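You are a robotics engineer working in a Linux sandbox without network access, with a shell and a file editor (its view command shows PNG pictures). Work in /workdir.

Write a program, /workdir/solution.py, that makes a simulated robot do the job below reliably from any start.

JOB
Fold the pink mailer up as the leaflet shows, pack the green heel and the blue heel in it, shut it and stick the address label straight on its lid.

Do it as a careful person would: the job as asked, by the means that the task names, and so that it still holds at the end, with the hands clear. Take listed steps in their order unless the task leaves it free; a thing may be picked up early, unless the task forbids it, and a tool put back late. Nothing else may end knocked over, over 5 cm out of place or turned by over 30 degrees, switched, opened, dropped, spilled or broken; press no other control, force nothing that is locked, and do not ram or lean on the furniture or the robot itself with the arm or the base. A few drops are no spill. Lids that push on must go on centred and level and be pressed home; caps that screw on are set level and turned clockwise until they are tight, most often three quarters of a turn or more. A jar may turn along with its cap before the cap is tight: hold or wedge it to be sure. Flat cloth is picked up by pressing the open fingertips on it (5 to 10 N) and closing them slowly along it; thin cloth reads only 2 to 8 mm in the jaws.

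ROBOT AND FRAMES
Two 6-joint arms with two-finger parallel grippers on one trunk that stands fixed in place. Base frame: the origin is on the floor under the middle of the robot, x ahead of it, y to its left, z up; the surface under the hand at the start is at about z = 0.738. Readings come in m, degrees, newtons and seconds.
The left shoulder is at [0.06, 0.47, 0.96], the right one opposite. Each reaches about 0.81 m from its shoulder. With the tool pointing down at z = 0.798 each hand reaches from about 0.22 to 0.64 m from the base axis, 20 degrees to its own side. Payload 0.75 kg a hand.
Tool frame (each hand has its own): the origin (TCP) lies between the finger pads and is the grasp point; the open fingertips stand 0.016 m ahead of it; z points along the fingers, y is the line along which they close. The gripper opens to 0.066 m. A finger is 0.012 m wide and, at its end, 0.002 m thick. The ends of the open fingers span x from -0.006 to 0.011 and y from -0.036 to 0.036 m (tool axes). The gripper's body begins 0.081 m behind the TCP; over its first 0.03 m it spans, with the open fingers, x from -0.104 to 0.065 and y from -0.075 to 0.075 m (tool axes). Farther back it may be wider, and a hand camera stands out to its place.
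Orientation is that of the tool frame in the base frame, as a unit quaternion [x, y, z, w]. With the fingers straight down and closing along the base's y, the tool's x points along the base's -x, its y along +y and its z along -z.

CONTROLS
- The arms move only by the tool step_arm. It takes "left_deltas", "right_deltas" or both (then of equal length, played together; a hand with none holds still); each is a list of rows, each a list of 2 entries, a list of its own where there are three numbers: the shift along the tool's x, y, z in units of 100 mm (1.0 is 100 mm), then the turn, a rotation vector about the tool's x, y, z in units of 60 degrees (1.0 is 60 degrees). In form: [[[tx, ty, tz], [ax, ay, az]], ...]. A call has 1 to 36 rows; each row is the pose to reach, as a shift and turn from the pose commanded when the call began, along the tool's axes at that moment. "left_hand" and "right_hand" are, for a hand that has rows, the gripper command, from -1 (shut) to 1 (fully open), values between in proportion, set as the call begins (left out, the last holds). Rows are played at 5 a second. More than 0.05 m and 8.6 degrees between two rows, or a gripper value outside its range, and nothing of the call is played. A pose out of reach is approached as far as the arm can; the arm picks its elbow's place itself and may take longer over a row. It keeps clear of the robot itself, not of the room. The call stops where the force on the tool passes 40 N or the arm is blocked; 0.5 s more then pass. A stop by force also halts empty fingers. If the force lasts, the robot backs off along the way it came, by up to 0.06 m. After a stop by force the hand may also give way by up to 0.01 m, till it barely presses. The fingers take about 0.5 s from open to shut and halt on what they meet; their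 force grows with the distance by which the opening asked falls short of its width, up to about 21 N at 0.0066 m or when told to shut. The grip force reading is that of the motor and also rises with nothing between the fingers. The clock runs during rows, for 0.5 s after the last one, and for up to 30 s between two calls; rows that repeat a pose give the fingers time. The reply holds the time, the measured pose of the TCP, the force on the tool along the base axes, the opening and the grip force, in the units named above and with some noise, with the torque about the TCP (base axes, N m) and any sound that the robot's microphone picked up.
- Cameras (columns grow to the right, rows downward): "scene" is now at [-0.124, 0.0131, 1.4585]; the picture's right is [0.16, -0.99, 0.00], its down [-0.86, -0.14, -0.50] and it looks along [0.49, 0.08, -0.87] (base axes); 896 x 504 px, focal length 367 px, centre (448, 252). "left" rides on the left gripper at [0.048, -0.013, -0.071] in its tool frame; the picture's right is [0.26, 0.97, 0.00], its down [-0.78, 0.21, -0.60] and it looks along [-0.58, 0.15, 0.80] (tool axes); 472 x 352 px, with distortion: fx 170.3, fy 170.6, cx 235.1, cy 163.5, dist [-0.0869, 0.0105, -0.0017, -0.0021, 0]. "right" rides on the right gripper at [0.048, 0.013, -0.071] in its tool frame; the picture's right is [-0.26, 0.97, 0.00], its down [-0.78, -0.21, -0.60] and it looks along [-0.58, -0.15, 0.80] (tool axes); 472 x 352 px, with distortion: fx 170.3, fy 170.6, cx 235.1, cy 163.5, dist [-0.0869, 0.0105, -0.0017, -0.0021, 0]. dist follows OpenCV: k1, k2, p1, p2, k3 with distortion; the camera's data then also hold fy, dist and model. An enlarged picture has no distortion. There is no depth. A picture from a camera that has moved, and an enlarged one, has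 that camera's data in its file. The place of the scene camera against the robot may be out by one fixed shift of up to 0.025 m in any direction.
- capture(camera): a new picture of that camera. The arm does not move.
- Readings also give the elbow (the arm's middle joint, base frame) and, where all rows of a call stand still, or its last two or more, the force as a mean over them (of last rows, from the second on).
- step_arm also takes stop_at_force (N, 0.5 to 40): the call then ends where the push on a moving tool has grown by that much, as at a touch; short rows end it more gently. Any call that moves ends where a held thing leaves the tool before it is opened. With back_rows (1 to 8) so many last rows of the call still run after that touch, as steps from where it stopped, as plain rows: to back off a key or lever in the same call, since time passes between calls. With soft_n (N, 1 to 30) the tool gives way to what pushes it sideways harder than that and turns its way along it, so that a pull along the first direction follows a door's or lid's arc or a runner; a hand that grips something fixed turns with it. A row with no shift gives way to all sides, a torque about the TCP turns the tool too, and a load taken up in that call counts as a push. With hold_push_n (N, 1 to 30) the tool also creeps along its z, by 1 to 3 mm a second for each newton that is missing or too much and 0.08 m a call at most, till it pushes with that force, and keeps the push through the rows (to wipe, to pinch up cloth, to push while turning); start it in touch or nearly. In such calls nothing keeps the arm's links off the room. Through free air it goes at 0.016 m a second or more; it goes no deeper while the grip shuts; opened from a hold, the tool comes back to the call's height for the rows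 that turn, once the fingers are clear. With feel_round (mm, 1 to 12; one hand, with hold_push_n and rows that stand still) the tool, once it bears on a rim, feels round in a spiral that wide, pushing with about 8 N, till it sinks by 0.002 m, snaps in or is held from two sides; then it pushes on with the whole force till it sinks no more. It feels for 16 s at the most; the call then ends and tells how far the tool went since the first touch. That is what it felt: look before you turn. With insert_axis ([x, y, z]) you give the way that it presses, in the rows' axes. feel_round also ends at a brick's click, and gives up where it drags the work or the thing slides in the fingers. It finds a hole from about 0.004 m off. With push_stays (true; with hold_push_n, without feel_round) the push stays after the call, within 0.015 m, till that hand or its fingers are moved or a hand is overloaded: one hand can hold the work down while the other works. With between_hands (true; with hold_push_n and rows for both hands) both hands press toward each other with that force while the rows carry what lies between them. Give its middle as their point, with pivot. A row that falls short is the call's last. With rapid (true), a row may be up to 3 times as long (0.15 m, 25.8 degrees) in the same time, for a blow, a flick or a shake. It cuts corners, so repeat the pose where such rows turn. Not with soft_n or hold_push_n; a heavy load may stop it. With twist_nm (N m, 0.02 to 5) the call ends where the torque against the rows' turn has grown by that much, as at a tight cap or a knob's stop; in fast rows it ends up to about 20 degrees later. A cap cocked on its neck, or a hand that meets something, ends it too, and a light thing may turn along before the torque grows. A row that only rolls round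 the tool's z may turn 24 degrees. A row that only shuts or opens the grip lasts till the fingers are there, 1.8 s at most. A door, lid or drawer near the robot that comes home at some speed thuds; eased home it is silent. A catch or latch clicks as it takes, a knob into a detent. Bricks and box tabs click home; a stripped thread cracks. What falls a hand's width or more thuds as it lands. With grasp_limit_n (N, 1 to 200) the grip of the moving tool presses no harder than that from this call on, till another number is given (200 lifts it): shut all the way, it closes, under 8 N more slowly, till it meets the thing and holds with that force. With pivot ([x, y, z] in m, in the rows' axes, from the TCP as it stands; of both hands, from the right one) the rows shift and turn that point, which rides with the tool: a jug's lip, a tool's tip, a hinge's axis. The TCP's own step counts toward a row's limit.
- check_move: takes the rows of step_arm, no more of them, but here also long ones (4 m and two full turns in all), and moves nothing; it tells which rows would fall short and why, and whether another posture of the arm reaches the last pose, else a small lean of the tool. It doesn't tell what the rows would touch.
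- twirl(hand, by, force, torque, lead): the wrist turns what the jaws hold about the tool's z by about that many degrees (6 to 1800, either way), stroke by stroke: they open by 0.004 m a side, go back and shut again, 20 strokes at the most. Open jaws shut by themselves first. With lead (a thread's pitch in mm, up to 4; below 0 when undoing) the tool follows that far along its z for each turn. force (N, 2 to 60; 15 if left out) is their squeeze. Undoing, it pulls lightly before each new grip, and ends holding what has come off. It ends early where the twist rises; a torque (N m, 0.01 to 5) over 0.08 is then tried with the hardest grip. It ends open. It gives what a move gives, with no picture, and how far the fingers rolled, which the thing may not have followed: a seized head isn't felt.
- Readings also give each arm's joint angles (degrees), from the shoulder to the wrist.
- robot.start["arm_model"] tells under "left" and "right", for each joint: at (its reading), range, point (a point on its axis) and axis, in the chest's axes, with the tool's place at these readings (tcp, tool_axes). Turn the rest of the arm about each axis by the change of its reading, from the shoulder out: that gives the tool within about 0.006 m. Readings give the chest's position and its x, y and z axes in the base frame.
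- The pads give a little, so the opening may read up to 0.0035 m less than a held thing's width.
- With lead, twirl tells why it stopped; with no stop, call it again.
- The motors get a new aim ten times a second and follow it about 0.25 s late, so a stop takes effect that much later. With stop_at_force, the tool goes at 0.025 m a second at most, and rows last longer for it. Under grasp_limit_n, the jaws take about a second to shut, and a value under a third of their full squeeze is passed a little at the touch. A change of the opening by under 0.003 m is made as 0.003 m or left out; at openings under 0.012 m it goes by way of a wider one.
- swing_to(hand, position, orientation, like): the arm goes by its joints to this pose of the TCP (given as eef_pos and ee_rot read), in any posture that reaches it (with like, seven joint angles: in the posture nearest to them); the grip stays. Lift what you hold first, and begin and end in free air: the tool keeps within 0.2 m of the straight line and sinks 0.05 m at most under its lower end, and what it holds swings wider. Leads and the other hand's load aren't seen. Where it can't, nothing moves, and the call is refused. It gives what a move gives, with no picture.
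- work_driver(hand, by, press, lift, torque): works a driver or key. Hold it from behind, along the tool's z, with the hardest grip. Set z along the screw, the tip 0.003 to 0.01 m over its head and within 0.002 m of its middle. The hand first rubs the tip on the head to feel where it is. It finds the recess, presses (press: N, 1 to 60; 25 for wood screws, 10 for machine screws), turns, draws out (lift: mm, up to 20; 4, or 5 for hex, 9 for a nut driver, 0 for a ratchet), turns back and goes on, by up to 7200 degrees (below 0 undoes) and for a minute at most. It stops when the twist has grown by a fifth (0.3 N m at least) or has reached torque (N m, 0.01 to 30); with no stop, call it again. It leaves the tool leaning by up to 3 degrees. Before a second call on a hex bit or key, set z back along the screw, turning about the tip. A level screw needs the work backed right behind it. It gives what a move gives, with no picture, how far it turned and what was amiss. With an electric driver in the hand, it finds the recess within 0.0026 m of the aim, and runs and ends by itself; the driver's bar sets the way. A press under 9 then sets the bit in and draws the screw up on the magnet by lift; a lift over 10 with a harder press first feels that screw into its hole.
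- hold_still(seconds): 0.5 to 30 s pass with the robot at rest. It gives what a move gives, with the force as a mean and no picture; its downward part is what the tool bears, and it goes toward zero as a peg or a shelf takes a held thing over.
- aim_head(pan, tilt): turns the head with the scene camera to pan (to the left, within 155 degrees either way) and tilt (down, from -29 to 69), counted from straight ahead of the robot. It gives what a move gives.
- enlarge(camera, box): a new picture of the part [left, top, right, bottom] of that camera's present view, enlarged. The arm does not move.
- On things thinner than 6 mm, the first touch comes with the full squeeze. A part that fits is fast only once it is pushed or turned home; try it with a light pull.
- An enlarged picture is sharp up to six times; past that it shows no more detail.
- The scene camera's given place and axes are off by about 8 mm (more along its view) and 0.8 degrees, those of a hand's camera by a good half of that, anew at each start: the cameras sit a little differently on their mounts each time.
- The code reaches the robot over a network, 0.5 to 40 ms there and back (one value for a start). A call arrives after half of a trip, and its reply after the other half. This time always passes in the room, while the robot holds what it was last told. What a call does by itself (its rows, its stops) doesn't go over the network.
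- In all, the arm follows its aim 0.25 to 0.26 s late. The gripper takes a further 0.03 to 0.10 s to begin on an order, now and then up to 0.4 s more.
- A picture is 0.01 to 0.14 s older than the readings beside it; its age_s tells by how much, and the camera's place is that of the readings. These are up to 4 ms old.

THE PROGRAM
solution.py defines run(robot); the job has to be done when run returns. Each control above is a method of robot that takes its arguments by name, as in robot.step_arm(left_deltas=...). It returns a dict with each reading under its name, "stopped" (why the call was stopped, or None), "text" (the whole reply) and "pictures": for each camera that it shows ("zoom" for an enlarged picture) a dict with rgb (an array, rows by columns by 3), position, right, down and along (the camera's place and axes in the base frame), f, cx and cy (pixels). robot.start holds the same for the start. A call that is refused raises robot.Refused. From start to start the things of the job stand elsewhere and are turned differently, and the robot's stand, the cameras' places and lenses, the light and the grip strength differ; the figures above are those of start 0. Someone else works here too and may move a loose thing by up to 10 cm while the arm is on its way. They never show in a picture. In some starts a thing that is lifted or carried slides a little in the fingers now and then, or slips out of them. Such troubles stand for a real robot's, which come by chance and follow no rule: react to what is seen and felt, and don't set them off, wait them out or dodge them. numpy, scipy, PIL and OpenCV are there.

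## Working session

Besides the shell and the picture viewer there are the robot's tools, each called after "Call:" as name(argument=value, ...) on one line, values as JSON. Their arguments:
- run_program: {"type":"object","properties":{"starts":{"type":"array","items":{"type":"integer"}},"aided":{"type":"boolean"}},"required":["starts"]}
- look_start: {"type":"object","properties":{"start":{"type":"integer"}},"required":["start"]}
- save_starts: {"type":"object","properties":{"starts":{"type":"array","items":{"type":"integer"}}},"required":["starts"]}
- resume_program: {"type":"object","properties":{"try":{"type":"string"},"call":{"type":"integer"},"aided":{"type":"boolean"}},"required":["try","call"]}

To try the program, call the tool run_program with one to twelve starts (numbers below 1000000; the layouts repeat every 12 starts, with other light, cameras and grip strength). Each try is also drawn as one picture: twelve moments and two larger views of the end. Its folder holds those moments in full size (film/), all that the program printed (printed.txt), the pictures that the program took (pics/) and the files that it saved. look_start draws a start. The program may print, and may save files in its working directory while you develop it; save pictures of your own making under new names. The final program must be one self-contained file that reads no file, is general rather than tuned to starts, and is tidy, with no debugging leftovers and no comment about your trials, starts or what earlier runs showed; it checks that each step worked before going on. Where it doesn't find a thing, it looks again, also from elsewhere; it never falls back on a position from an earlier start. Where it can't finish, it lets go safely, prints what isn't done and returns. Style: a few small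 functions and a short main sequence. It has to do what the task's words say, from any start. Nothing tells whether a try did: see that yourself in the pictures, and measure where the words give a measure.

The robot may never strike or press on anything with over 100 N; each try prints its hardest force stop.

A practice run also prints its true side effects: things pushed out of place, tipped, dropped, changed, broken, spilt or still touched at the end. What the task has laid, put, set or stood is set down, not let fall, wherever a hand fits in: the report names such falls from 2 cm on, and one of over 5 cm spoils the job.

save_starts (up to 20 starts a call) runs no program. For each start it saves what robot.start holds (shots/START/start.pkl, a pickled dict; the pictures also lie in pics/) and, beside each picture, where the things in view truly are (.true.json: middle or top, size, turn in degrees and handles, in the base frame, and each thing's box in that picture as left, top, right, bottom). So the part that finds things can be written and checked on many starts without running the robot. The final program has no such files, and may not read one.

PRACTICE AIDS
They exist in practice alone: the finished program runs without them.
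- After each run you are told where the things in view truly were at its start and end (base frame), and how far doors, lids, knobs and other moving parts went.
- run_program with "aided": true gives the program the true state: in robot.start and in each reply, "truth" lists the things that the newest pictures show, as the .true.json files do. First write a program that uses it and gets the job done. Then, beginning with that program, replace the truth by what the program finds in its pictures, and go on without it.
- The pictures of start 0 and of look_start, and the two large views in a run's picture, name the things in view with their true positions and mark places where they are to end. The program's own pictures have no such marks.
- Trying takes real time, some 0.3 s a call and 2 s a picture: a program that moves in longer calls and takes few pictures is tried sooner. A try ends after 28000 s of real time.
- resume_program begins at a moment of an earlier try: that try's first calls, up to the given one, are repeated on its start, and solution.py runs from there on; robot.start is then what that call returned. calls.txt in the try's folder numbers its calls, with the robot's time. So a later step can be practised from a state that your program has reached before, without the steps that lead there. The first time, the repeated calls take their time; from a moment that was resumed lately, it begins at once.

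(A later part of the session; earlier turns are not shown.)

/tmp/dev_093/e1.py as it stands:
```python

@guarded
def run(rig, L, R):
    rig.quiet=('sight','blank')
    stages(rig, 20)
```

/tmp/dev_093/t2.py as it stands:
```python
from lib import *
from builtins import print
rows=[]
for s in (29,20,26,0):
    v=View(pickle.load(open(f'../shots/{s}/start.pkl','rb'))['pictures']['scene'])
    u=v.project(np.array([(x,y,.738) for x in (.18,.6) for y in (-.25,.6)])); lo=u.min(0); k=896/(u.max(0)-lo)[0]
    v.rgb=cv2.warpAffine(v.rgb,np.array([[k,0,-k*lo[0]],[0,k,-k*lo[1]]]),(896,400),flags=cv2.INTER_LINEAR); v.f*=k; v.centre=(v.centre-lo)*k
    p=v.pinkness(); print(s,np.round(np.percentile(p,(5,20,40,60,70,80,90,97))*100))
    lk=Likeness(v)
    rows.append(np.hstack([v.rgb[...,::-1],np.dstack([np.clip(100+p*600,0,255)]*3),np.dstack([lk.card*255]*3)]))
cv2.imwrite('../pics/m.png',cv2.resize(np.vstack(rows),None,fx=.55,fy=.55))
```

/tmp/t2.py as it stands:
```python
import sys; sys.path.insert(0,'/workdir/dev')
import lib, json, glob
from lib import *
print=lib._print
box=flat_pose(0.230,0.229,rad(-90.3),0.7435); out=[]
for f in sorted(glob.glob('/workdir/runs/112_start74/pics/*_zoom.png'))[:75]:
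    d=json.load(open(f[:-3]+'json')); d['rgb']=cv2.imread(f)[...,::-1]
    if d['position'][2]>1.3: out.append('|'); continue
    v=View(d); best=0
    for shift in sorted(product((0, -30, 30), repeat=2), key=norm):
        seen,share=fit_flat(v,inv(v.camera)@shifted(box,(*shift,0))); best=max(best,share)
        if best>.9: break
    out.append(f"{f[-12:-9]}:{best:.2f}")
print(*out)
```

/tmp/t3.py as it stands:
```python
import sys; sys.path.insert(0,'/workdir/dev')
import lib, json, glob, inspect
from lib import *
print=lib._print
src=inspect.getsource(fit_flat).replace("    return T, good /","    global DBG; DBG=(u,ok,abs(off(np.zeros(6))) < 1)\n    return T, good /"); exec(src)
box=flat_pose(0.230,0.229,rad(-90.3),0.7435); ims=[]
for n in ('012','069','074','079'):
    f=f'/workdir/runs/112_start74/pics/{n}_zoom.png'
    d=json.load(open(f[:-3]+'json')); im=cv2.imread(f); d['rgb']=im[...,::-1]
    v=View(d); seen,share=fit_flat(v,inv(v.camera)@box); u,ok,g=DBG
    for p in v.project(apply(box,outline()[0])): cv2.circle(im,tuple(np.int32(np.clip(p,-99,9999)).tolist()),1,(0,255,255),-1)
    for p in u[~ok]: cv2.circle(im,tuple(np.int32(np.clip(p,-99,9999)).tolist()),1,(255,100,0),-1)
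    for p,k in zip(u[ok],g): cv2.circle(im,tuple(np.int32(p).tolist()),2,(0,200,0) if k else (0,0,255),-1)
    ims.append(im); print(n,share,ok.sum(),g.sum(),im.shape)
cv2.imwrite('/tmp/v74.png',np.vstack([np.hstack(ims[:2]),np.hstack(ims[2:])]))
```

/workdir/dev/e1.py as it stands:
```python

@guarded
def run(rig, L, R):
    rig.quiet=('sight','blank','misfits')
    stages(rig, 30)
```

```bash
cd /workdir/dev; cat p55_look.py; cat p6_job.py
```

```text
# ---------------------------------------------------------------- looking

def region(frame, xs, ys, zs):
    return apply(frame, np.array([(x, y, z) for x in xs for y in ys for z in zs]) / 1000)


TABLE = region(np.eye(4), (200, 620), (-300, 620), (738, 820))
BENCH = np.array([(0.24, -0.12, 0.74), (0.3, 0.42, 0.74), (0.52, 0.22, 0.94)])


def viewpoints(arm, box, rng):
    """Varied poses, each in easy reach from the last, from which the hand's camera sees the blank."""
    for _ in range(5000):
        z = rz(rng.uniform(-np.pi, np.pi)) @ ry(rad(rng.uniform(0, 55))) @ -Z
        M = axes(z, Y) @ rz(rng.uniform(-2.5, 2.5))
        target = apply(box, vec(0, 0.05, 0) + rng.uniform(-0.06, 0.06, 3) * (1, 1, 0))
        p = target - M @ vec(-0.3, 0, 0.95) * rng.uniform(0.11, 0.2)
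        body = p - 0.13 * z
        high_enough = p[2] - box[2, 3] > (0.1 if body[1] > 0.08 else 0.15)
        if high_enough and 0.28 < min(p[0], body[0]) and max(p[0], body[0]) < 0.47:
            postures = map(arm.posture, line(arm.goal, pose(p, M))[::-1])
            if all(slack(q) > 8 and q[4] > 0.3 and abs(q[3]) < 1.6 for q in postures):
                yield pose(p, M)


def sight_blank(rig, arm, rng):
    """Measures the blank from nine places with a hand's camera."""
    sights, guess = [], rig.box
    for _, T in zip(range(24), viewpoints(arm, rig.box, rng)):
        rig.go(arm, T, rest=2)
        view = rig.from_hand(arm)
        for shift in sorted(product((0, -30, 30), repeat=2), key=norm):
            seen, share = fit_flat(view, inv(view.camera) @ shifted(guess, (*shift, 0)))
            if share > 0.9:
                sights.append((arm, arm.q, view.mount, seen))
                guess = flat_pose(*(view.camera @ seen)[:2, 3], yaw_of(guess), guess[2, 3])
                break
        rig.mark(f'sight {share:.2f} {shift}')
        if len(sights) == 9:
            break
    rig.go(arm, up(arm.goal, 40))
    rig.travel(arm, rest_pose(arm))
    if len(sights) < 6:
        raise Failed(f'the {arm.name} camera does not find the blank')
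    return sights


def find_blank(rig, z):
    """The flat blank's pose in the scene camera's frame."""
    rig.box = search(Likeness(rig.scene(TABLE)), z, {})
    view = rig.scene(region(rig.box, (-220, 220), (-120, 280), (0,)))
    seen, share = fit_flat(view, inv(view.camera) @ rig.box)
    rig.mark(f'blank {share:.2f}')
    if share < 0.5:
        raise Failed('the blank is not in sight')
    return seen


def survey(rig, pan, tilt):
    """Calibrates both arms and the scene camera against the flat blank."""
    for arm in rig.arms:
        rig.swing(arm, arm.posture(rest_pose(arm)))
    rig.robot.aim_head(pan=pan, tilt=tilt)
    rig.eye = View(rig.robot.capture(camera='scene')['pictures']['scene'])
    before, rng = find_blank(rig, TABLE[0, 2]), np.random.default_rng(pan)
    box = calibrate(rig, [sight for arm in rig.arms for sight in sight_blank(rig, arm, rng)], rig.box)
    after = find_blank(rig, TABLE[0, 2])
    rig.box, rig.eye.camera = box, box @ inv(after)
    rig.backdrop = rig.scene(BENCH)
    rig.mark(f'z {box[2, 3]:.4f} moved {norm((after - before)[:3, 3]):.4f}')
    if norm((after - before)[:2, 3]) > 0.002:
        raise Failed('the blank has been moved')


def look(rig, expected={}):
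    """Brings the mailer's place and creases up to date; expected are the angles that a step should have left."""
    found = rig.track(Likeness(rig.scene(BENCH), rig.backdrop), rig.box, rig.angles, expected)
    if found[2] < 0.7:
        likeness = Likeness(rig.scene(TABLE))
        elsewhere = search(likeness, rig.box[2, 3], rig.angles | expected)
        other = rig.track(likeness, elsewhere, rig.angles, expected)
        if likeness(*other[:2]) > likeness(*found[:2]) + 0.15 * likeness.area:
            found = other
    rig.box, rig.angles, _ = found


def sight_lid(rig):
    """Corrects the half-shut lid's angle by where its light ends against the dark inside of the box."""
    view, lids = rig.scene(BENCH), np.arange(30, 80, 0.5)
    edge = np.linspace((-0.04, 0.274, 0.0015), (0.04, 0.274, 0.0015), 40)
    edges = np.array([apply(on_panel(rig, TUCK, rig.angles | {BACK: 90, LID: lid}), edge) for lid in lids])
    light = map_coordinates(view.rgb[..., 0], view.project(edges).T[::-1], order=1).mean(0)
    rig.angles[LID] = lids[3 + (light[:-6] - light[6:]).argmax()]
    rig.mark(f'lid seen {rig.angles[LID]} {rig.angles[TUCK]:.0f}')


def seek(rig, arm, what, find):
    """Looks for a thing with the scene camera, then from several places with a hand's camera."""
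    for x, y in ((0, 0), (300, 400), (420, 300), (330, 150)):
        if x:
            rig.travel(arm, hand(np.eye(4), (x, -arm.side * y, 1030), (0, 0), Y), OPEN / 1000)
        for view in (rig.scene(TABLE), rig.from_hand(arm)) if x else (rig.scene(TABLE),):
            for T in find(view):
                return T
    raise Failed(f'{what} is not in sight')


# ---------------------------------------------------------------- folding

def station(rig, x, y):
    """A place for the mailer at which both hands reach what they have to."""
    return flat_pose(x, y, -np.pi / 2, rig.box[2, 3])


def near(A, B, mm=8, degrees=4):
    return norm((A - B)[:2, 3]) < mm / 1000 and abs(yaw_of(inv(A) @ B)) < rad(degrees)


def lift_tuck(rig):
    hold(rig, rig.right, 26, 126, 39, 30)
    prise(rig, rig.left, vec(16, 220, 0), Y, 54, -Y, 45, 10)


def crack_walls(rig):
    """With the tuck flap as a handle, bends the back wall up, then tips the floor up against the front wall."""
    left, right = rig.arms
    if rig.angles.get(BACK, 0) < 35:
        hold(rig, right, 141, 36, 30, 24, 30)
        grip_tuck(rig)
        carry_tuck(rig, [(0, 5, 73), (0, 15, 66), (0, 30, 55), (0, 45, 42), (0, 62, 30), (0, 75, 20), (0, 90, 10),
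                         (0, 105, 0), (0, 120, -10), (0, 134, -20),
                         (0, 110, 5), (0, 90, 20), (0, 75, 30), (0, 64, 33)])
        leave(rig, right)
    else:
        T = tuck_pose(rig, 0, rig.angles[BACK], 15)
        come(rig, left, T @ pose((0, 0, -0.07)), OPEN)
        rig.go(left, T @ pose((0, 0, -0.07)), T)
        pinch(rig, left)
    rig.box = station(rig, 0.356, 0.175)
    carry_tuck(rig, [(0, 60, 33)])
    look(rig, {BACK: 56})
    hold(rig, right, 60, -76, 28, 26, 24)
    carry_tuck(rig, [(10, 62, 30), (20, 62, 25), (35, 62, 15), (54, 62, 5), (35, 62, 15), (20, 62, 25)])
    lift_off(rig, right, 50)
    carry_tuck(rig, [(10, 62, 35), (0, 62, 45)])
    leave(rig, right)
    rig.grip(left, OPEN / 1000)
    rig.go(left, up(left.goal, 50))


def hold_side(rig, arm):
    hold(rig, arm, arm.side * 168, 0, 18, 30)


def raise_back(rig):
    hold_side(rig, rig.right)
    flatten_back(rig)


def turn_back_ear(rig, arm):
    hold_side(rig, rig.other(arm))
    if rig.angles[BACK] < 82:
        right_back(rig, arm)
    fold_back_ear(rig, arm)


def raise_front(rig):
    hold_side(rig, rig.right)
    flatten_front(rig)


def turn_front_ear(rig, arm):
    hold_side(rig, rig.other(arm))
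    fold_front_ear(rig, arm)
    let_go(rig, arm)


def grip_tray(rig, arm):
    """The left hand takes the front wall, the right one the finished right wall."""
    T = hand(rig.box, (-40, -52, 33), (-16, -3), -Y) if arm is rig.left else hand(rig.box, (85, -15, 14), (0, 0), X)
    come(rig, arm, T, 36)
    rig.go(arm, up(T, 70))
    rig.go(arm, T, step=0.015)
    pinch(rig, arm)


def shut_side(rig, arm):
    holder, place = rig.other(arm), station(rig, *((0.335, 0.115) if arm is rig.right else (0.395, 0.085)))
    grip_tray(rig, holder)
    if rig.angles.get(('outer', arm.side), 0) < 20:
        start_side(rig, arm, station(rig, 0.36, 0.19) if arm is rig.right else place)
    if rig.box is not place:
        carry_tray(rig, holder, up(rig.box, 12))
        set_down(rig, holder, place)
    if arm is rig.right:
        right_back(rig, arm)
    rig.go(arm, aside(rig, arm, arm.goal))
    look(rig, {('outer', arm.side): 35, BACK: 88})
    fold_side(rig, arm)
    seat_side(rig, arm)
    leave(rig, arm)


# ---------------------------------------------------------------- heels

PARKING = [(0.36, 0.5), (0.46, 0.5), (0.5, 0.41), (0.28, 0.51)]


def find_heel(rig, colour):
    return seek(rig, rig.left, f'the {colour} heel', partial(heels_in, colour=colour, table=rig.box[2, 3]))


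def heel_grasp(arm, heel):
    """The handiest grasp, across the heel's width if the gripper then clears the robot, the leaflet and the wall."""
    def cost(T):
        rail, block = apply(T, np.array([(0, -0.08, -0.1), (0, 0.08, -0.1)])), apply(T, vec(-0.11, 0, -0.12))
        x, y, _ = np.vstack([rail, block]).max(0)
        cramped = max(0, 0.2 - rail[:, 0].min()) + max(0, x - 0.58) + max(0, y - 0.6)
        return 200 * cramped + 3 * abs(T[:3, 1] @ heel[:3, 0]) + abs(arm.posture(T)[5] + 1)
    return min((hand(heel @ pose(M=rz(k * np.pi / 2)), (0, 0, 7), (0, -7), X) for k in range(4)), key=cost)


def take_heel(rig, colour):
    """Picks a heel up, after a look from close by to see that it is still there."""
    arm, heel = rig.left, find_heel(rig, colour)
    for _ in range(4):
        rig.travel(arm, up(heel_grasp(arm, heel), 110), OPEN / 1000)
        rig.go(arm, up(arm.goal, -65), rest=2)
        seen = heels_in(rig.from_hand(arm), colour, rig.box[2, 3])
        rig.mark(f'heel seen {[np.round((T - heel)[:2, 3] * 1000) for T in seen]}')
        if seen and near(seen[0], heel, 12, 360):
            break
        rig.travel(arm, rest_pose(arm))
        heel = find_heel(rig, colour)
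    grasp = heel_grasp(arm, seen[0] if seen else heel)
    rig.travel(arm, up(grasp, 25))
    rig.settle(arm, 0.0015)
    rig.go(arm, grasp, step=0.008)
    pinch(rig, arm, 40)
    rig.go(arm, up(grasp, 30), step=0.01)


def put_heel(rig, T):
    """Lowers the heel until it rests on something, and lets it go."""
    arm = rig.left
    for height in (22, 13, 6, 0):
        rig.go(arm, up(T, height), step=0.01 if height > 20 else 0.004)
        if rig.miss(arm)[2] > 0.004:
            break
    rig.mark('placed', arm)
    rig.grip(arm, arm.width + 0.009)
    rig.go(arm, up(T, 40), step=0.015)


def put_heel_aside(rig):
    T = aside(rig, rig.left, rig.left.goal)
    rig.go(rig.left, up(rig.left.goal, 70), T)
    put_heel(rig, up(T, 7 - 1000 * (T - rig.box)[2, 3]))


def parked(rig, colour):
    """Whether a heel lies clear of where the mailer is folded."""
    x, y, _ = find_heel(rig, colour)[:3, 3]
    return y > 0.47 or (y > 0.38 and x > 0.48)


def park_heel(rig, colour):
    other = [T for name in COLOURS if name != colour for T in heels_in(rig.scene(TABLE), name, rig.box[2, 3])]
    spot = next(p for p in PARKING if all(norm(T[:2, 3] - p) > 0.085 for T in other))
    take_heel(rig, colour)
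    T = heel_grasp(rig.left, flat_pose(*spot, 0, rig.box[2, 3]))
    rig.travel(rig.left, up(T, 40))
    put_heel(rig, T)
    rig.travel(rig.left, rest_pose(rig.left))


def pack_heel(rig, colour, x):
    arm = rig.left
    take_heel(rig, colour)
    T = hand(rig.box, (x, -5, 10), (0, -7), X)
    over = pose(-0.008 * rig.box[:3, 1]) @ up(T, 80)
    outside = pose(aside(rig, arm, over)[:3, 3] - 0.06 * Z, rz(rad(25)) @ over[:3, :3])
    rig.travel(arm, up(outside, -45))
    rig.go(arm, outside, over, up(T, 40))
    put_heel(rig, T)
    rig.go(arm, over, outside)
    rig.travel(arm, rest_pose(arm))


def packed(rig, colour):
    """Whether a heel shows inside the walls."""
    view = rig.scene(region(rig.box, (-100, 100), (-60, 60), (0, 60)))
    points = view.on_level(np.argwhere(coloured(view, colour))[:, ::-1], rig.box[2, 3] + 0.022)
    inside = (abs(apply(inv(rig.box), points)[:, :2]) < (0.079, 0.052)).all(1).sum()
    return inside * (norm((view.camera - rig.box)[:3, 3]) * 1000 / view.f) ** 2 > 400


# ---------------------------------------------------------------- the label

def corner(label, bend, back=0):
    """The pinch on the label's near right corner, bent up by so many degrees."""
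    M = axes(vec(-1, 1, 0), -Z)
    return label @ pose((vec(0, -11.7, 0) - back * M[:, 2]) / 1000, rx(rad(-bend))) @ pose((0.032, -0.01, 0), M)


def label_place(rig):
    return rig.box @ pose((0.012, 0, 0.0625), rx(rad(2)))


def peel_label(rig):
    """Pinches the corner that hangs over the feeder, and peels the label off from there."""
    def find(view):
        return (T for T in labels_in(view, rig.box[2, 3] + 0.0755) if not near(T, rig.box, 120, 360))
    arm = rig.right
    rig.travel(arm, rest_pose(arm))
    label = seek(rig, arm, 'the label', find)
    rig.travel(arm, up(corner(label, 30, 32), 100), 0.028)
    rig.go(arm, up(corner(label, 30, 32), 30))
    seen = next(find(rig.scene(TABLE)), label)
    rig.mark(f'label seen {seen is not label and np.round((seen - label)[:2, 3] * 1000)}')
    if not near(seen, label):
        raise Failed('the label has been moved')
    rig.go(arm, up(corner(label, 30, 26), -2))
    rig.settle(arm, 0.001)
    rig.go(arm, up(corner(label, 30), -2), step=0.006)
    rig.settle(arm, 0.001)
    rig.go(arm, corner(label, 30), grip=0, rest=3)
    for x, z, roll in ((31, 8, 24), (27, 21, 30), (27, 32, 30), (27, 70, 0)):
        peeled = label @ pose((x / 1000, 0, z / 1000), ry(rad(-roll))) @ pose((-0.032, 0, 0))
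        rig.go(arm, corner(peeled, 30), step=0.004)
        rig.mark('peel', arm)
        if rig.miss(arm)[2] < -0.012:
            rig.go(arm, corner(label, 30), corner(label, 30, 32), grip=0.024, step=0.004)
            raise Failed('the label does not peel')
    if any(near(T, label) for T in find(rig.scene(TABLE))):
        raise Failed('the label is still on the feeder')


def dab(rig, arm, x, y, width):
    """Presses the label down with both fingertips."""
    T = hand(label_place(rig), (x, y, 3), (35 * arm.side, 0), Y)
    arm.push = np.zeros(3)
    rig.go(arm, up(arm.goal, 12), step=0.012)
    rig.go(arm, up(T, 14), up(T, 6), grip=width / 1000, step=0.012, rest=0)
    arm.push = -8 * Z
    rig.go(arm, T, step=0.003, rest=3)
    rig.mark('dab', arm)


def lid_picture(rig):
    return rig.scene(region(label_place(rig), (-90, 80), (-55, 55), (0, 10)))


def labelled(rig):
    return any(near(T, label_place(rig), 25, 8) for T in labels_in(lid_picture(rig), label_place(rig)[2, 3]))


def stick_label(rig):
    """The right hand lays the label on the lid and squares it; the left one presses it down."""
    left, right = rig.arms
    peel_label(rig)

    def held(place, tilt, height=0):
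        return corner(up(place, height) @ pose((0, 0.035, 0), rx(rad(-tilt))) @ pose((0, -0.035, 0)), 34 - tilt)
    place = up(label_place(rig), 2)
    rig.go(right, held(place, 34, 60), held(place, 34, 20))
    rig.go(right, *[held(place, tilt) for tilt in (34, 18, 4)], step=0.005)
    rig.settle(right)
    seen = held_label(lid_picture(rig), place)
    rig.mark(f'laid {seen is not place and off3(inv(place) @ seen)}', right)
    if not near(seen, place, 6, 2.5):
        rig.go(right, place @ inv(seen) @ right.goal, step=0.004)
    come(rig, left, hand(place, (0, 0, 0), (-35, 0), Y), 24)
    rig.go(left, hand(place, (-30, 12, 40), (-35, 0), Y))
    for x, y, width in ((-8, 12, 24), (-28, 0, 46), (-28, 0, 0), (0, 12, 24)):
        dab(rig, left, x, y, width)
    rig.go(right, right.goal @ pose((0, -0.004, 0)), grip=0.008, rest=3)
    rig.go(right, right.goal @ pose((0, 0, -0.035)), step=0.003)
    leave(rig, right)
    for width, x in product((8, 48), (-28, -8, 12, 32)):
        dab(rig, left, x, 0, width)


# ---------------------------------------------------------------- the job

def tried(rig, step):
    """Runs a step, and tells whether it went through."""
    try:
        step(rig)
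    except (Failed, ValueError, rig.robot.Refused) as trouble:
        print(f'Trouble: {trouble}')
        rig.halt()
        return False
    return True


def hands_off(rig):
    """Sets down a heel that is still held, and takes both hands off the mailer."""
    if rig.box is None:
        return
    if rig.left.squeeze > 3 and rig.left.width > 0.035:
        tried(rig, put_heel_aside)
    for arm in 2 * rig.arms:
        tried(rig, partial(leave, arm=arm))


def attempt(rig, what, step, expected={}, spare=18, done=None, tries=3):
    """Repeats a step till it is seen to be done: by default, till the expected creases lack less than spare degrees."""
    while not (done() if done else all(rig.angles.get(name, 0) > angle - spare for name, angle in expected.items())):
        if not tries:
            raise Failed(f'could not {what}')
        tries -= 1
        tried(rig, step)
        hands_off(rig)
        look(rig, expected)


def bring(rig, x, y, step, mm, degrees):
    place = station(rig, x, y)
    attempt(rig, 'place the mailer', partial(step, target=place),
            done=lambda: near(rig.box, place, mm, degrees), tries=10)


def prepare(rig):
    if not any(tried(rig, partial(survey, pan=pan, tilt=tilt)) for pan, tilt in ((10, 55), (18, 58), (2, 52))):
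        raise Failed('could not find the blank')
    for colour in COLOURS:
        attempt(rig, f'move the {colour} heel aside', partial(park_heel, colour=colour),
                done=partial(parked, rig, colour), tries=5)
    look(rig)
    bring(rig, 0.245, 0.13, place_blank, 8, 4)


def fold_tray(rig):
    attempt(rig, 'lift the tuck flap', lift_tuck, {TUCK: 17}, 7, tries=6)
    attempt(rig, 'crease the walls', crack_walls, {FRONT: 18, BACK: 55}, 8)
    bring(rig, 0.365, 0.173, partial(drag, spot=(0, -20, 3.5)), 7, 15)
    attempt(rig, 'raise the back wall', raise_back, {BACK: 89, ('back ear', -1): -18, ('back ear', 1): -18},
            done=lambda: rig.angles[BACK] > 75)
    for arm in rig.arms:
        attempt(rig, f'turn the {arm.name} back ear in', partial(turn_back_ear, arm=arm),
                {('back ear', arm.side): 80, BACK: 70})
    attempt(rig, 'raise the front wall', raise_front, {FRONT: 82, ('front ear', -1): -8, ('front ear', 1): -8},
            done=lambda: rig.angles[FRONT] > 70)
    for arm in rig.arms[::-1]:
        attempt(rig, f'turn the {arm.name} front ear in', partial(turn_front_ear, arm=arm),
                {('front ear', arm.side): 90, FRONT: 80}, 25)
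    for arm in rig.arms[::-1]:
        attempt(rig, f'lock the {arm.name} side', partial(shut_side, arm=arm),
                {(kind, arm.side): 90 for kind in ('outer', 'top', 'inner')})
        rig.angles.update({(kind, arm.side): 90 for kind in list(SIDE_PANELS)[:5]
                           if rig.angles.get(('inner', arm.side), 0) > 70})


def pack(rig):
    for colour, x in zip(COLOURS, (28, -28)):
        attempt(rig, f'pack the {colour} heel', partial(pack_heel, colour=colour, x=x),
                done=partial(packed, rig, colour), tries=5)


def shut(rig):
    attempt(rig, "tuck the lid's wings in", tuck_wings, {LID: 50, ('wing', -1): 86, ('wing', 1): 86},
            done=lambda: rig.angles.get(LID, 0) + rig.angles[TUCK] / 3 > 44)
    attempt(rig, 'shut the lid', shut_lid, {LID: 91, TUCK: 89}, 8, tries=4)


def add_label(rig):
    bring(rig, 0.405, 0.085, partial(drag, spot=(0, 0, 62.5)), 15, 25)
    attempt(rig, 'stick the label on', stick_label, done=partial(labelled, rig))


JOB = [('laying the blank ready', prepare), ('folding the mailer', fold_tray), ('packing the heels', pack),
       ('shutting the mailer', shut), ('labelling it', add_label)]


def run(robot):
    rig = Rig(robot)
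    for k, (_, part) in enumerate(JOB):
        if not tried(rig, part):
            hands_off(rig)
            print('Not done: ' + ', '.join(what for what, _ in JOB[k:]))
            return
```

```bash
cd /workdir/dev; cat p1_math.py p2_rig.py p25_box.py
```

```text
"""Folds the pink mailer, packs the two heels in it, shuts it and sticks the address label on its lid.

The flat blank first serves as a target to calibrate both arms and the scene camera. After that, a model of the
mailer's panels is fitted to a picture after each step, which tells where it lies and whether the step worked.
Poses are 4 x 4 matrices in metres; places on the mailer are in millimetres, and its creases in degrees.
"""
from functools import partial
from itertools import product

import cv2
import numpy as np
from scipy.ndimage import map_coordinates
from scipy.optimize import least_squares
from scipy.spatial.transform import Rotation

inv, norm, rad, deg = np.linalg.inv, np.linalg.norm, np.radians, np.degrees


class Failed(Exception):
    """A step could not be done."""


# ---------------------------------------------------------------- geometry

def vec(*a):
    return np.array(a, float)


def unit(v):
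    return np.asarray(v, float) / norm(v)


def turn(rotvec):
    return cv2.Rodrigues(np.array(rotvec, float))[0]


def rx(a):
    c, s = np.cos(a), np.sin(a)
    return np.array([[1, 0, 0], [0, c, -s], [0, s, c]])


def ry(a):
    c, s = np.cos(a), np.sin(a)
    return np.array([[c, 0, s], [0, 1, 0], [-s, 0, c]])


def rz(a):
    c, s = np.cos(a), np.sin(a)
    return np.array([[c, -s, 0], [s, c, 0], [0, 0, 1]])


def rotvec(M):
    return Rotation.from_matrix(M).as_rotvec()


def pose(p=(0, 0, 0), M=np.eye(3)):
    T = np.eye(4)
    T[:3, :3], T[:3, 3] = M, p
    return T


def small(x):
    """The pose made of a shift and a rotation vector."""
    return pose(x[:3], turn(x[3:6]))


def apply(T, points):
    return points @ T[:3, :3].T + T[:3, 3]


def axes(z, y):
    """Tool axes with the fingers along z, closing as nearly as may be along y."""
    z = unit(z)
    y = unit(y - z * (z @ y))
    return np.column_stack([np.cross(y, z), y, z])


def blend(A, B, t):
    return pose(A[:3, 3] * (1 - t) + B[:3, 3] * t, A[:3, :3] @ turn(t * rotvec(A[:3, :3].T @ B[:3, :3])))


def steps(A, B, step, degrees=6):
    angle = deg(norm(rotvec(A[:3, :3].T @ B[:3, :3])))
    return int(np.ceil(max(norm(A[:3, 3] - B[:3, 3]) / step, angle / degrees, 1)))


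def line(A, B, step=0.03):
    """Evenly spaced poses from A to B, without A."""
    n = steps(A, B, step)
    return [blend(A, B, (i + 1) / n) for i in range(n)]


# ---------------------------------------------------------------- arms

SIDE = {'left': -1, 'right': 1}
TOOL = np.array([[0, 0, 1], [0, 1, 0], [-1, 0, 0.]])
TIP = pose((0.0035, 0, 0.016))
LIMITS = rad([[-175, 175], [-104, 70], [26, 175], [-175, 175], [-105, 126], [-175, 175]])


def shoulder(side):
    return vec(0.06, -0.47 * side, 0.96)


def links(side, q):
    """The tool's pose, and a point and a direction of each joint's axis."""
    p, waist = shoulder(side), rz(side * q[0])
    upper = waist @ ry(q[1])
    fore = upper @ ry(q[2] - np.pi / 2)
    roll = fore @ rx(side * q[3])
    hand = roll @ ry(q[4])
    elbow = p + upper @ vec(0.06, 0, 0.3)
    wrist = elbow + 0.3 * fore[:, 0]
    T = pose(wrist + 0.2 * hand[:, 0], hand @ rx(side * q[5]) @ TOOL)
    return T, np.array([p, p, elbow, wrist, wrist, wrist]), np.array(
        [side * waist[:, 2], upper[:, 1], fore[:, 1], side * fore[:, 0], roll[:, 1], side * hand[:, 0]])


def fk(side, q):
    return links(side, q)[0]


def ik(side, T, near):
    """The joint angles for the tool pose T, with the wrist the same way round as in near."""
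    w = T[:3, 3] - 0.2 * T[:3, 2] - shoulder(side)
    a, bend = np.hypot(0.06, 0.3), np.arctan2(0.06, 0.3)
    d = np.clip(norm(w), 0.05, a + 0.2999)
    waist = np.arctan2(w[1], w[0])
    q1 = np.arctan2(np.hypot(w[0], w[1]), w[2]) - np.arccos((a * a + d * d - 0.09) / (2 * a * d)) - bend
    q2 = np.pi - np.arccos((a * a + 0.09 - d * d) / (0.6 * a)) + bend
    N = (rz(waist) @ ry(q1 + q2 - np.pi / 2)).T @ T[:3, :3] @ TOOL.T
    both = [vec(side * waist, q1, q2, side * np.arctan2(k * N[1, 0], -k * N[2, 0]),
                k * np.arccos(np.clip(N[0, 0], -1, 1)), side * np.arctan2(k * N[0, 1], k * N[0, 2])) for k in (1, -1)]
    return min(both, key=lambda q: abs(q[3] - near[3]) + abs(q[4] - near[4]))


def slack(q):
    """Degrees left to the nearest joint limit."""
    return deg(min((q - LIMITS[:, 0]).min(), (LIMITS[:, 1] - q).min()))


def jacobian(side, q):
    T, points, dirs = links(side, q)
    return np.cross(dirs, apply(T, TIP[:3, 3]) - points).T


def weight(side, q):
    """The torque of the arm's own weight at each joint."""
    T, points, dirs = links(side, q)
    masses = [(1, points[2], 0.7), (2, points[3], 0.7), (5, T[:3, 3] - 0.11 * T[:3, 2] - 0.01 * T[:3, 0], 0.7)]
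    return sum(np.cross(dirs, p - points)[:, 2] * -9.81 * m * (np.arange(6) <= last) for last, p, m in masses)


# How far each joint rests off its command: fixed sag, sag per load, friction, friction per load.
SERVO = rad([[0, 0.2, 0, 0, 0, 0], [0, 0.14, 0.12, 0.2, 0.2, 0],
             [0.17, 0.7, 0.4, 0.2, 0.25, 0.2], [0, 0.047, 0.04, 0, 0, 0]])
GIVE = rad([0.3, 0.14, 0.13, 1.15, 0.45, 0])


class Arm:
    """One arm: how far its readings are off, and how it trails its command."""
    adrift = False

    def __init__(self, name):
        self.name, self.side = name, SIDE[name]
        self.error = np.zeros(18)
        self.servo = SERVO.copy()
        self.offset, self.push = np.zeros(3), np.zeros(3)
        self.command = self.goal = self.aim = self.q = self.width = None
        self.way = np.zeros(6)

    def base(self, error):
        return pose(shoulder(self.side)) @ small(error[6:12]) @ pose(-shoulder(self.side))

    def tool(self, q, error):
        return self.base(error) @ fk(self.side, q + error[:6])

    def tip(self, q=None):
        """The true pose of the point midway between the fingertips."""
        return self.tool(self.q if q is None else q, self.error) @ TIP

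    def posture(self, tip):
        """Joint angles for a tip pose, with the wrist the way round that leaves the most room."""
        T = inv(self.base(self.error)) @ tip @ inv(TIP)
        both = [ik(self.side, T, vec(0, 0, 0, 0, k * 9, 0)) - self.error[:6] for k in (1, -1)]
        return min(both, key=lambda q: abs(q[3]) + 0.3 * abs(q[5]) + 9 * (slack(np.r_[q[:2], 1, q[3:]]) < 12))

    def follow(self, tip, near):
        """Joints close to near that put the tip in place; its direction gives way at a limit or a straight wrist."""
        q, base = near.copy(), self.base(self.error)
        target = inv(base) @ tip
        for _ in range(12):
            T, points, dirs = links(self.side, q + self.error[:6])
            T = T @ TIP
            over = np.clip(q, LIMITS[:, 0] + 0.07, LIMITS[:, 1] - 0.07) - q
            J = np.vstack([np.cross(dirs, T[:3, 3] - points).T * 200, dirs.T, np.eye(6) * 0.08, np.diag(over != 0) * 3])
            e = np.r_[(target[:3, 3] - T[:3, 3]) * 200, rotvec(target[:3, :3] @ T[:3, :3].T),
                      (near - q) * 0.08, over * 3]
            step = np.linalg.lstsq(J, e, rcond=None)[0]
            q += step * min(1, 0.3 / (abs(step).max() + 1e-9))
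            if abs(step).max() < 2e-4:
                break
        return q

    def order(self, q, way):
        """The pose to command so that the joints come to q, moving in the directions way."""
        return fk(self.side, q - (self.servo * self.loads(q, way)).sum(0) + GIVE * (self.push @ jacobian(self.side, q)))

    def loads(self, q, way):
        torque = weight(self.side, q)
        return np.array([np.ones(6), torque, -way, -way * abs(torque)])

    def rows(self, commands):
        moves = [inv(self.command) @ T for T in commands]
        self.command = commands[-1]
        return [[(D[:3, 3] * 10).tolist(), (rotvec(D[:3, :3]) * 3 / np.pi).tolist()] for D in moves]


class Rig:
    """The robot, moved by true fingertip poses."""

    def __init__(self, robot):
        self.robot = robot
        self.left, self.right = Arm('left'), Arm('right')
        self.arms = (self.left, self.right)
        self.sizes = {name: picture['rgb'].shape[1::-1] for name, picture in robot.start.get('pictures', {}).items()}
        self.clicks, self.angles, self.eye, self.backdrop, self.box = 0, {}, None, None, None
        self.note(robot.start)

    def note(self, reply):
        """Takes the readings from a reply."""
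        self.reply = reply
        self.clicks += reply['text'].count('click')
        for arm in self.arms:
            if arm.name + '_eef_pos' in reply:
                read = np.delete(rad(reply[arm.name + '_joint angles']), 2)
                M = Rotation.from_quat(reply[arm.name + '_ee_rot']).as_matrix()
                arm.q = ik(arm.side, pose(reply[arm.name + '_eef_pos'], M), read)
                arm.width, arm.squeeze = reply[arm.name + '_width'], reply[arm.name + '_grip_force']
                arm.force = vec(*reply[arm.name + '_ft_force'])
        return reply

    def swing(self, arm, q):
        """A free move by the joints, which also fixes the commanded pose anew."""
        arm.command, arm.aim, arm.goal = arm.order(q, np.zeros(6)), q, arm.tip(q)
        arm.offset, arm.adrift = np.zeros(3), False
        self.note(self.robot.swing_to(
            hand=arm.name, position=arm.command[:3, 3].tolist(), like=np.insert(deg(q), 2, 0).tolist(),
            orientation=Rotation.from_matrix(arm.command[:3, :3]).as_quat().tolist()))

    def send(self, plans, grips=None, force=200):
        """Plays joint paths, {arm: (joints, ways)}, of equal length."""
        orders = {arm: [arm.command] for arm in plans}
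        for row in zip(*([arm.order(*step) for step in zip(*plan)] for arm, plan in plans.items())):
            n = max(steps(done[-1], T, 0.045, 8) for done, T in zip(orders.values(), row))
            for done, T in zip(orders.values(), row):
                done += [blend(done[-1], T, (i + 1) / n) for i in range(n)]
        for i in range(1, len(done), 36):
            call = {arm.name + '_deltas': arm.rows(done[i:i + 36]) for arm, done in orders.items()}
            call.update({arm.name + '_hand': float(np.clip(w / 0.033 - 1, -1, 1)) for arm, w in (grips or {}).items()})
            reply = self.note(self.robot.step_arm(**call, **({'grasp_limit_n': force} if grips else {})))
            self.trace(plans, reply)
            if reply['stopped'] or 'out of reach' in reply['text']:
                for arm in self.arms:
                    arm.command, arm.adrift = fk(arm.side, arm.q), True
                if 'left the tool' in reply['text'] and all(norm(self.miss(arm)) < 0.03 for arm in plans):
                    return self.send({arm: ([arm.aim] * 2, [arm.way] * 2) for arm in self.arms})
                self.halt()
                raise Failed(reply['stopped'] or 'a pose was out of reach')

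    def halt(self):
        """Gives up the moves that were under way."""
        for arm in self.arms:
            arm.command, arm.aim, arm.goal, arm.adrift = fk(arm.side, arm.q), arm.q, arm.tip(), True
            arm.push, arm.offset = np.zeros(3), np.zeros(3)

    def trace(self, plans, reply):
        pass

    def play(self, paths, grips=None, rest=1, spare=12):
        """Runs the tips along paths, {arm: poses}; a hand may be turned off its pose by spare degrees."""
        routes = {}
        for arm, path in paths.items():
            routes[arm] = [arm.aim]
            for T in path:
                q = arm.follow(pose(arm.offset) @ T, routes[arm][-1])
                if slack(q) < -2 or norm(rotvec(arm.tip(q)[:3, :3].T @ T[:3, :3])) > rad(spare):
                    raise Failed(f'the {arm.name} hand cannot reach {T[:3, 3].round(3)} {deg(q).round()}')
                routes[arm].append(q)
            arm.goal = path[-1]
        self.run({arm: route[1:] for arm, route in routes.items()}, grips, rest)

    def run(self, routes, grips=None, rest=1):
        """Runs the arms through joint angles, {arm: list}, and rests for some rows."""
        count, plans = max(map(len, routes.values())) + rest, {}
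        for arm, route in routes.items():
            joints, ways = route + route[-1:] * (count - len(route)), []
            for q in joints:
                arm.way, arm.aim = np.clip(arm.way + (q - arm.aim) / rad(0.05), -1, 1), q
                ways.append(arm.way)
            plans[arm] = (joints, ways)
        self.send(plans, grips)

    def travel(self, arm, T, grip=None):
        """A free move, even in the joints."""
        arm.offset = np.zeros(3)
        if arm.adrift:
            self.swing(arm, arm.aim)
        q = arm.follow(T, arm.posture(T))
        n = int(max(steps(arm.goal, T, 0.028), deg(abs(q - arm.aim).max()) / 6) * 1.2) + 1
        arm.goal = T
        self.run({arm: list(np.linspace(arm.aim, q, n + 1)[1:])}, None if grip is None else {arm: grip})

    def go(self, arm, *poses, step=0.03, grip=None, rest=1, spare=12):
        """Moves the tip in straight lines through the poses."""
        path = [arm.goal]
        for T in poses:
            path += line(path[-1], T, step)
        self.play({arm: path[1:]}, None if grip is None else {arm: grip}, rest, spare)

    def grip(self, arm, width, rows=4, force=200):
        self.send({arm: ([arm.aim] * rows, [arm.way] * rows)}, {arm: width}, force)

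    def other(self, arm):
        return self.left if arm is self.right else self.right

    def fingertip(self, arm, finger=0):
        """Where a finger's tip (+-1), or the point between the two, is in the mailer's frame."""
        return apply(inv(self.box) @ arm.tip(), vec(0, finger * arm.width / 2, 0)) * 1000

    def miss(self, arm):
        return arm.tip()[:3, 3] - arm.goal[:3, 3]

    def settle(self, arm, within=0.0008):
        """Takes out what friction has left of the way, in free air."""
        for _ in range(4):
            if norm(self.miss(arm)) < within:
                break
            arm.offset = arm.offset - 0.8 * self.miss(arm)
            self.play({arm: [arm.goal]})

    def picture(self, camera, box):
        self.reply = self.robot.enlarge(camera=camera, box=[int(b) for b in box])
        return View(self.reply['pictures']['zoom'])

    def scene(self, points):
        """An enlarged scene picture that takes in these points."""
        pixels = np.clip(self.eye.project(points), 0, self.sizes['scene'])
        view = self.picture('scene', (*pixels.min(0), *pixels.max(0)))
        view.camera = self.eye.camera
        return view

    def from_hand(self, arm):
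        """An undistorted picture from a hand's camera, with that camera's true pose."""
        view = self.picture(arm.name, (0, 0, *self.sizes[arm.name]))
        view.mount = inv(fk(arm.side, arm.q)) @ view.camera
        view.camera = arm.tool(arm.q, arm.error) @ small(arm.error[12:]) @ view.mount
        return view


# ---------------------------------------------------------------- the mailer
# Its frame is in mm: the origin is on the table under the floor's middle, x to the right, y toward the lid.

X, Y, Z = np.eye(3)
# Each panel: the panel it hangs on, a point of its crease, the way it sticks out, its outline on the right half.
MIDDLE_PANELS = {
    'floor': (None, (0, 0), Y, [(88.3, -54), (88.3, 54)]),
    'front': ('floor', (0, -54), -Y, [(85, -54), (85, -114), (13, -114)]),
    'back': ('floor', (0, 54), Y, [(85, 54), (85, 115.3)]),
    'lid': ('back', (0, 115.3), Y, [(77, 115.3), (77, 220)]),
    'tuck': ('lid', (0, 220), Y, [(72.2, 220), (72.2, 252), (70.5, 260.4), (65.8, 267.6), (58.6, 272.3), (50.2, 274)])}
SIDE_PANELS = {
    'front ear': ('front', (85, 0),
                  [(85, -112.5), (109, -110.5), (134, -96.3), (134, -60.5), (130, -56.7), (85, -56.7)]),
    'back ear': ('back', (85, 0), [(85, 56.7), (130, 56.7), (134, 60.5), (134, 96.3), (109, 110.5), (85, 112.5)]),
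    'outer': ('floor', (88.3, 0), [(88.3, -55.3), (149.2, -55.3), (149.2, 55.3), (88.3, 55.3)]),
    'top': ('outer', (149.2, 0), [(149.2, -51.5), (156, -51.2), (156, 51.2), (149.2, 51.5)]),
    'inner': ('top', (156, 0), [(156, -51.2), (214, -48), (214, 48), (156, 51.2)]),
    'wing': ('lid', (77, 0),
             [(77, 117), (87, 119), (95, 123), (105, 131), (115, 142.5), (128.3, 162), (128.3, 194.5), (77, 213)])}


def panel_table():
    """Every panel, named as (kind, side), with its parent, crease, outward way and corners."""
    table = {}
    for kind, (parent, crease, out, half) in MIDDLE_PANELS.items():
        corners = half + [(-x, y) for x, y in half[::-1]]
        table[kind, 0] = (parent and (parent, 0), vec(*crease, 1.5), out, np.array([(*p, 1.5) for p in corners]))
    for side in (-1, 1):
        for kind, (parent, crease, corners) in SIDE_PANELS.items():
            table[kind, side] = ((parent, side * (parent in SIDE_PANELS)), vec(side * crease[0], 0, 1.5), side * X,
                                 np.array([(side * x, y, 1.5) for x, y in corners]))
    return table


PANELS = panel_table()
FRONT, BACK, LID, TUCK = (('front', 0), ('back', 0), ('lid', 0), ('tuck', 0))


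def folded(angles):
    """Where each panel of the flat blank goes when its creases stand at these angles."""
    places = {None: np.eye(4)}
    for name, (parent, crease, out, _) in PANELS.items():
        M = turn(np.cross(out, Z) * rad(angles.get(name, 0)))
        places[name] = places[parent] @ pose(crease - M @ crease, M)
    return places
```

```bash
cd /workdir/dev; cat build.py; python3 build.py e1.py >/dev/null; time python3 /tmp/t2.py; python3 /tmp/t3.py
```

```text
"""build.py exp.py [run_dir state_name]: concatenates the parts into ../solution.py"""
import sys, glob, base64, pickle, re, os
os.chdir(os.path.dirname(os.path.abspath(__file__)))
src=''.join(open(f).read() for f in sorted(glob.glob('p[0-9]*_*.py'),key=lambda f:f.split('_')[0].ljust(4,'0')))+open('d_dev.py').read()+open('x_common.py').read()
if len(sys.argv)>2:
    run=sys.argv[2]
    n=re.findall(rf'STATE {sys.argv[3]} after call (\d+)',open(f'../runs/{run}/states.txt').read())[-1]
    src+=f"\nSTATE={base64.b64encode(pickle.load(open(f'../runs/{run}/state_{sys.argv[3]}.pkl','rb')))!r}\nCOUNT={n}\n"
    print('resume',run,'call',n)
else: src+="\nSTATE=None\nCOUNT=0\n"
open('lib.py','w').write(src)
open('../solution.py','w').write(src+open(sys.argv[1]).read())
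| | 009:0.90 012:0.66 014:0.67 017:0.98 020:0.95 022:0.69 025:0.70 028:0.58 031:1.00 033:0.93 036:0.96 038:0.96 041:0.85 043:0.90 046:0.52 049:0.95 051:0.70 054:0.85 057:0.94 059:0.65 062:0.68 064:0.95 069:0.51 072:0.97 074:0.65 077:0.93 079:0.51 082:0.61 084:0.95 087:0.66 089:0.65 | | 100:0.67 102:0.86 105:0.58 107:0.99 109:0.76 112:0.78 114:0.68 117:0.51 119:0.96 122:0.99 124:0.94 126:0.67 128:0.97 131:0.73 133:0.93 135:0.98 138:0.64 140:0.86 142:0.91 145:0.98 147:0.98 153:0.97 155:0.96 157:0.95 159:0.97 162:0.63 164:0.72 166:0.96 168:0.72 171:0.97 173:0.60 175:0.65 177:0.99 180:0.91 | | | | | |
012 0.455 186 91 (351, 472, 3)
069 0.5040322580645161 248 125 (351, 472, 3)
074 0.495 192 99 (351, 472, 3)
079 0.501779359430605 281 141 (351, 472, 3)
real	0m33.852s
user	0m31.578s
sys	0m0.578s
```

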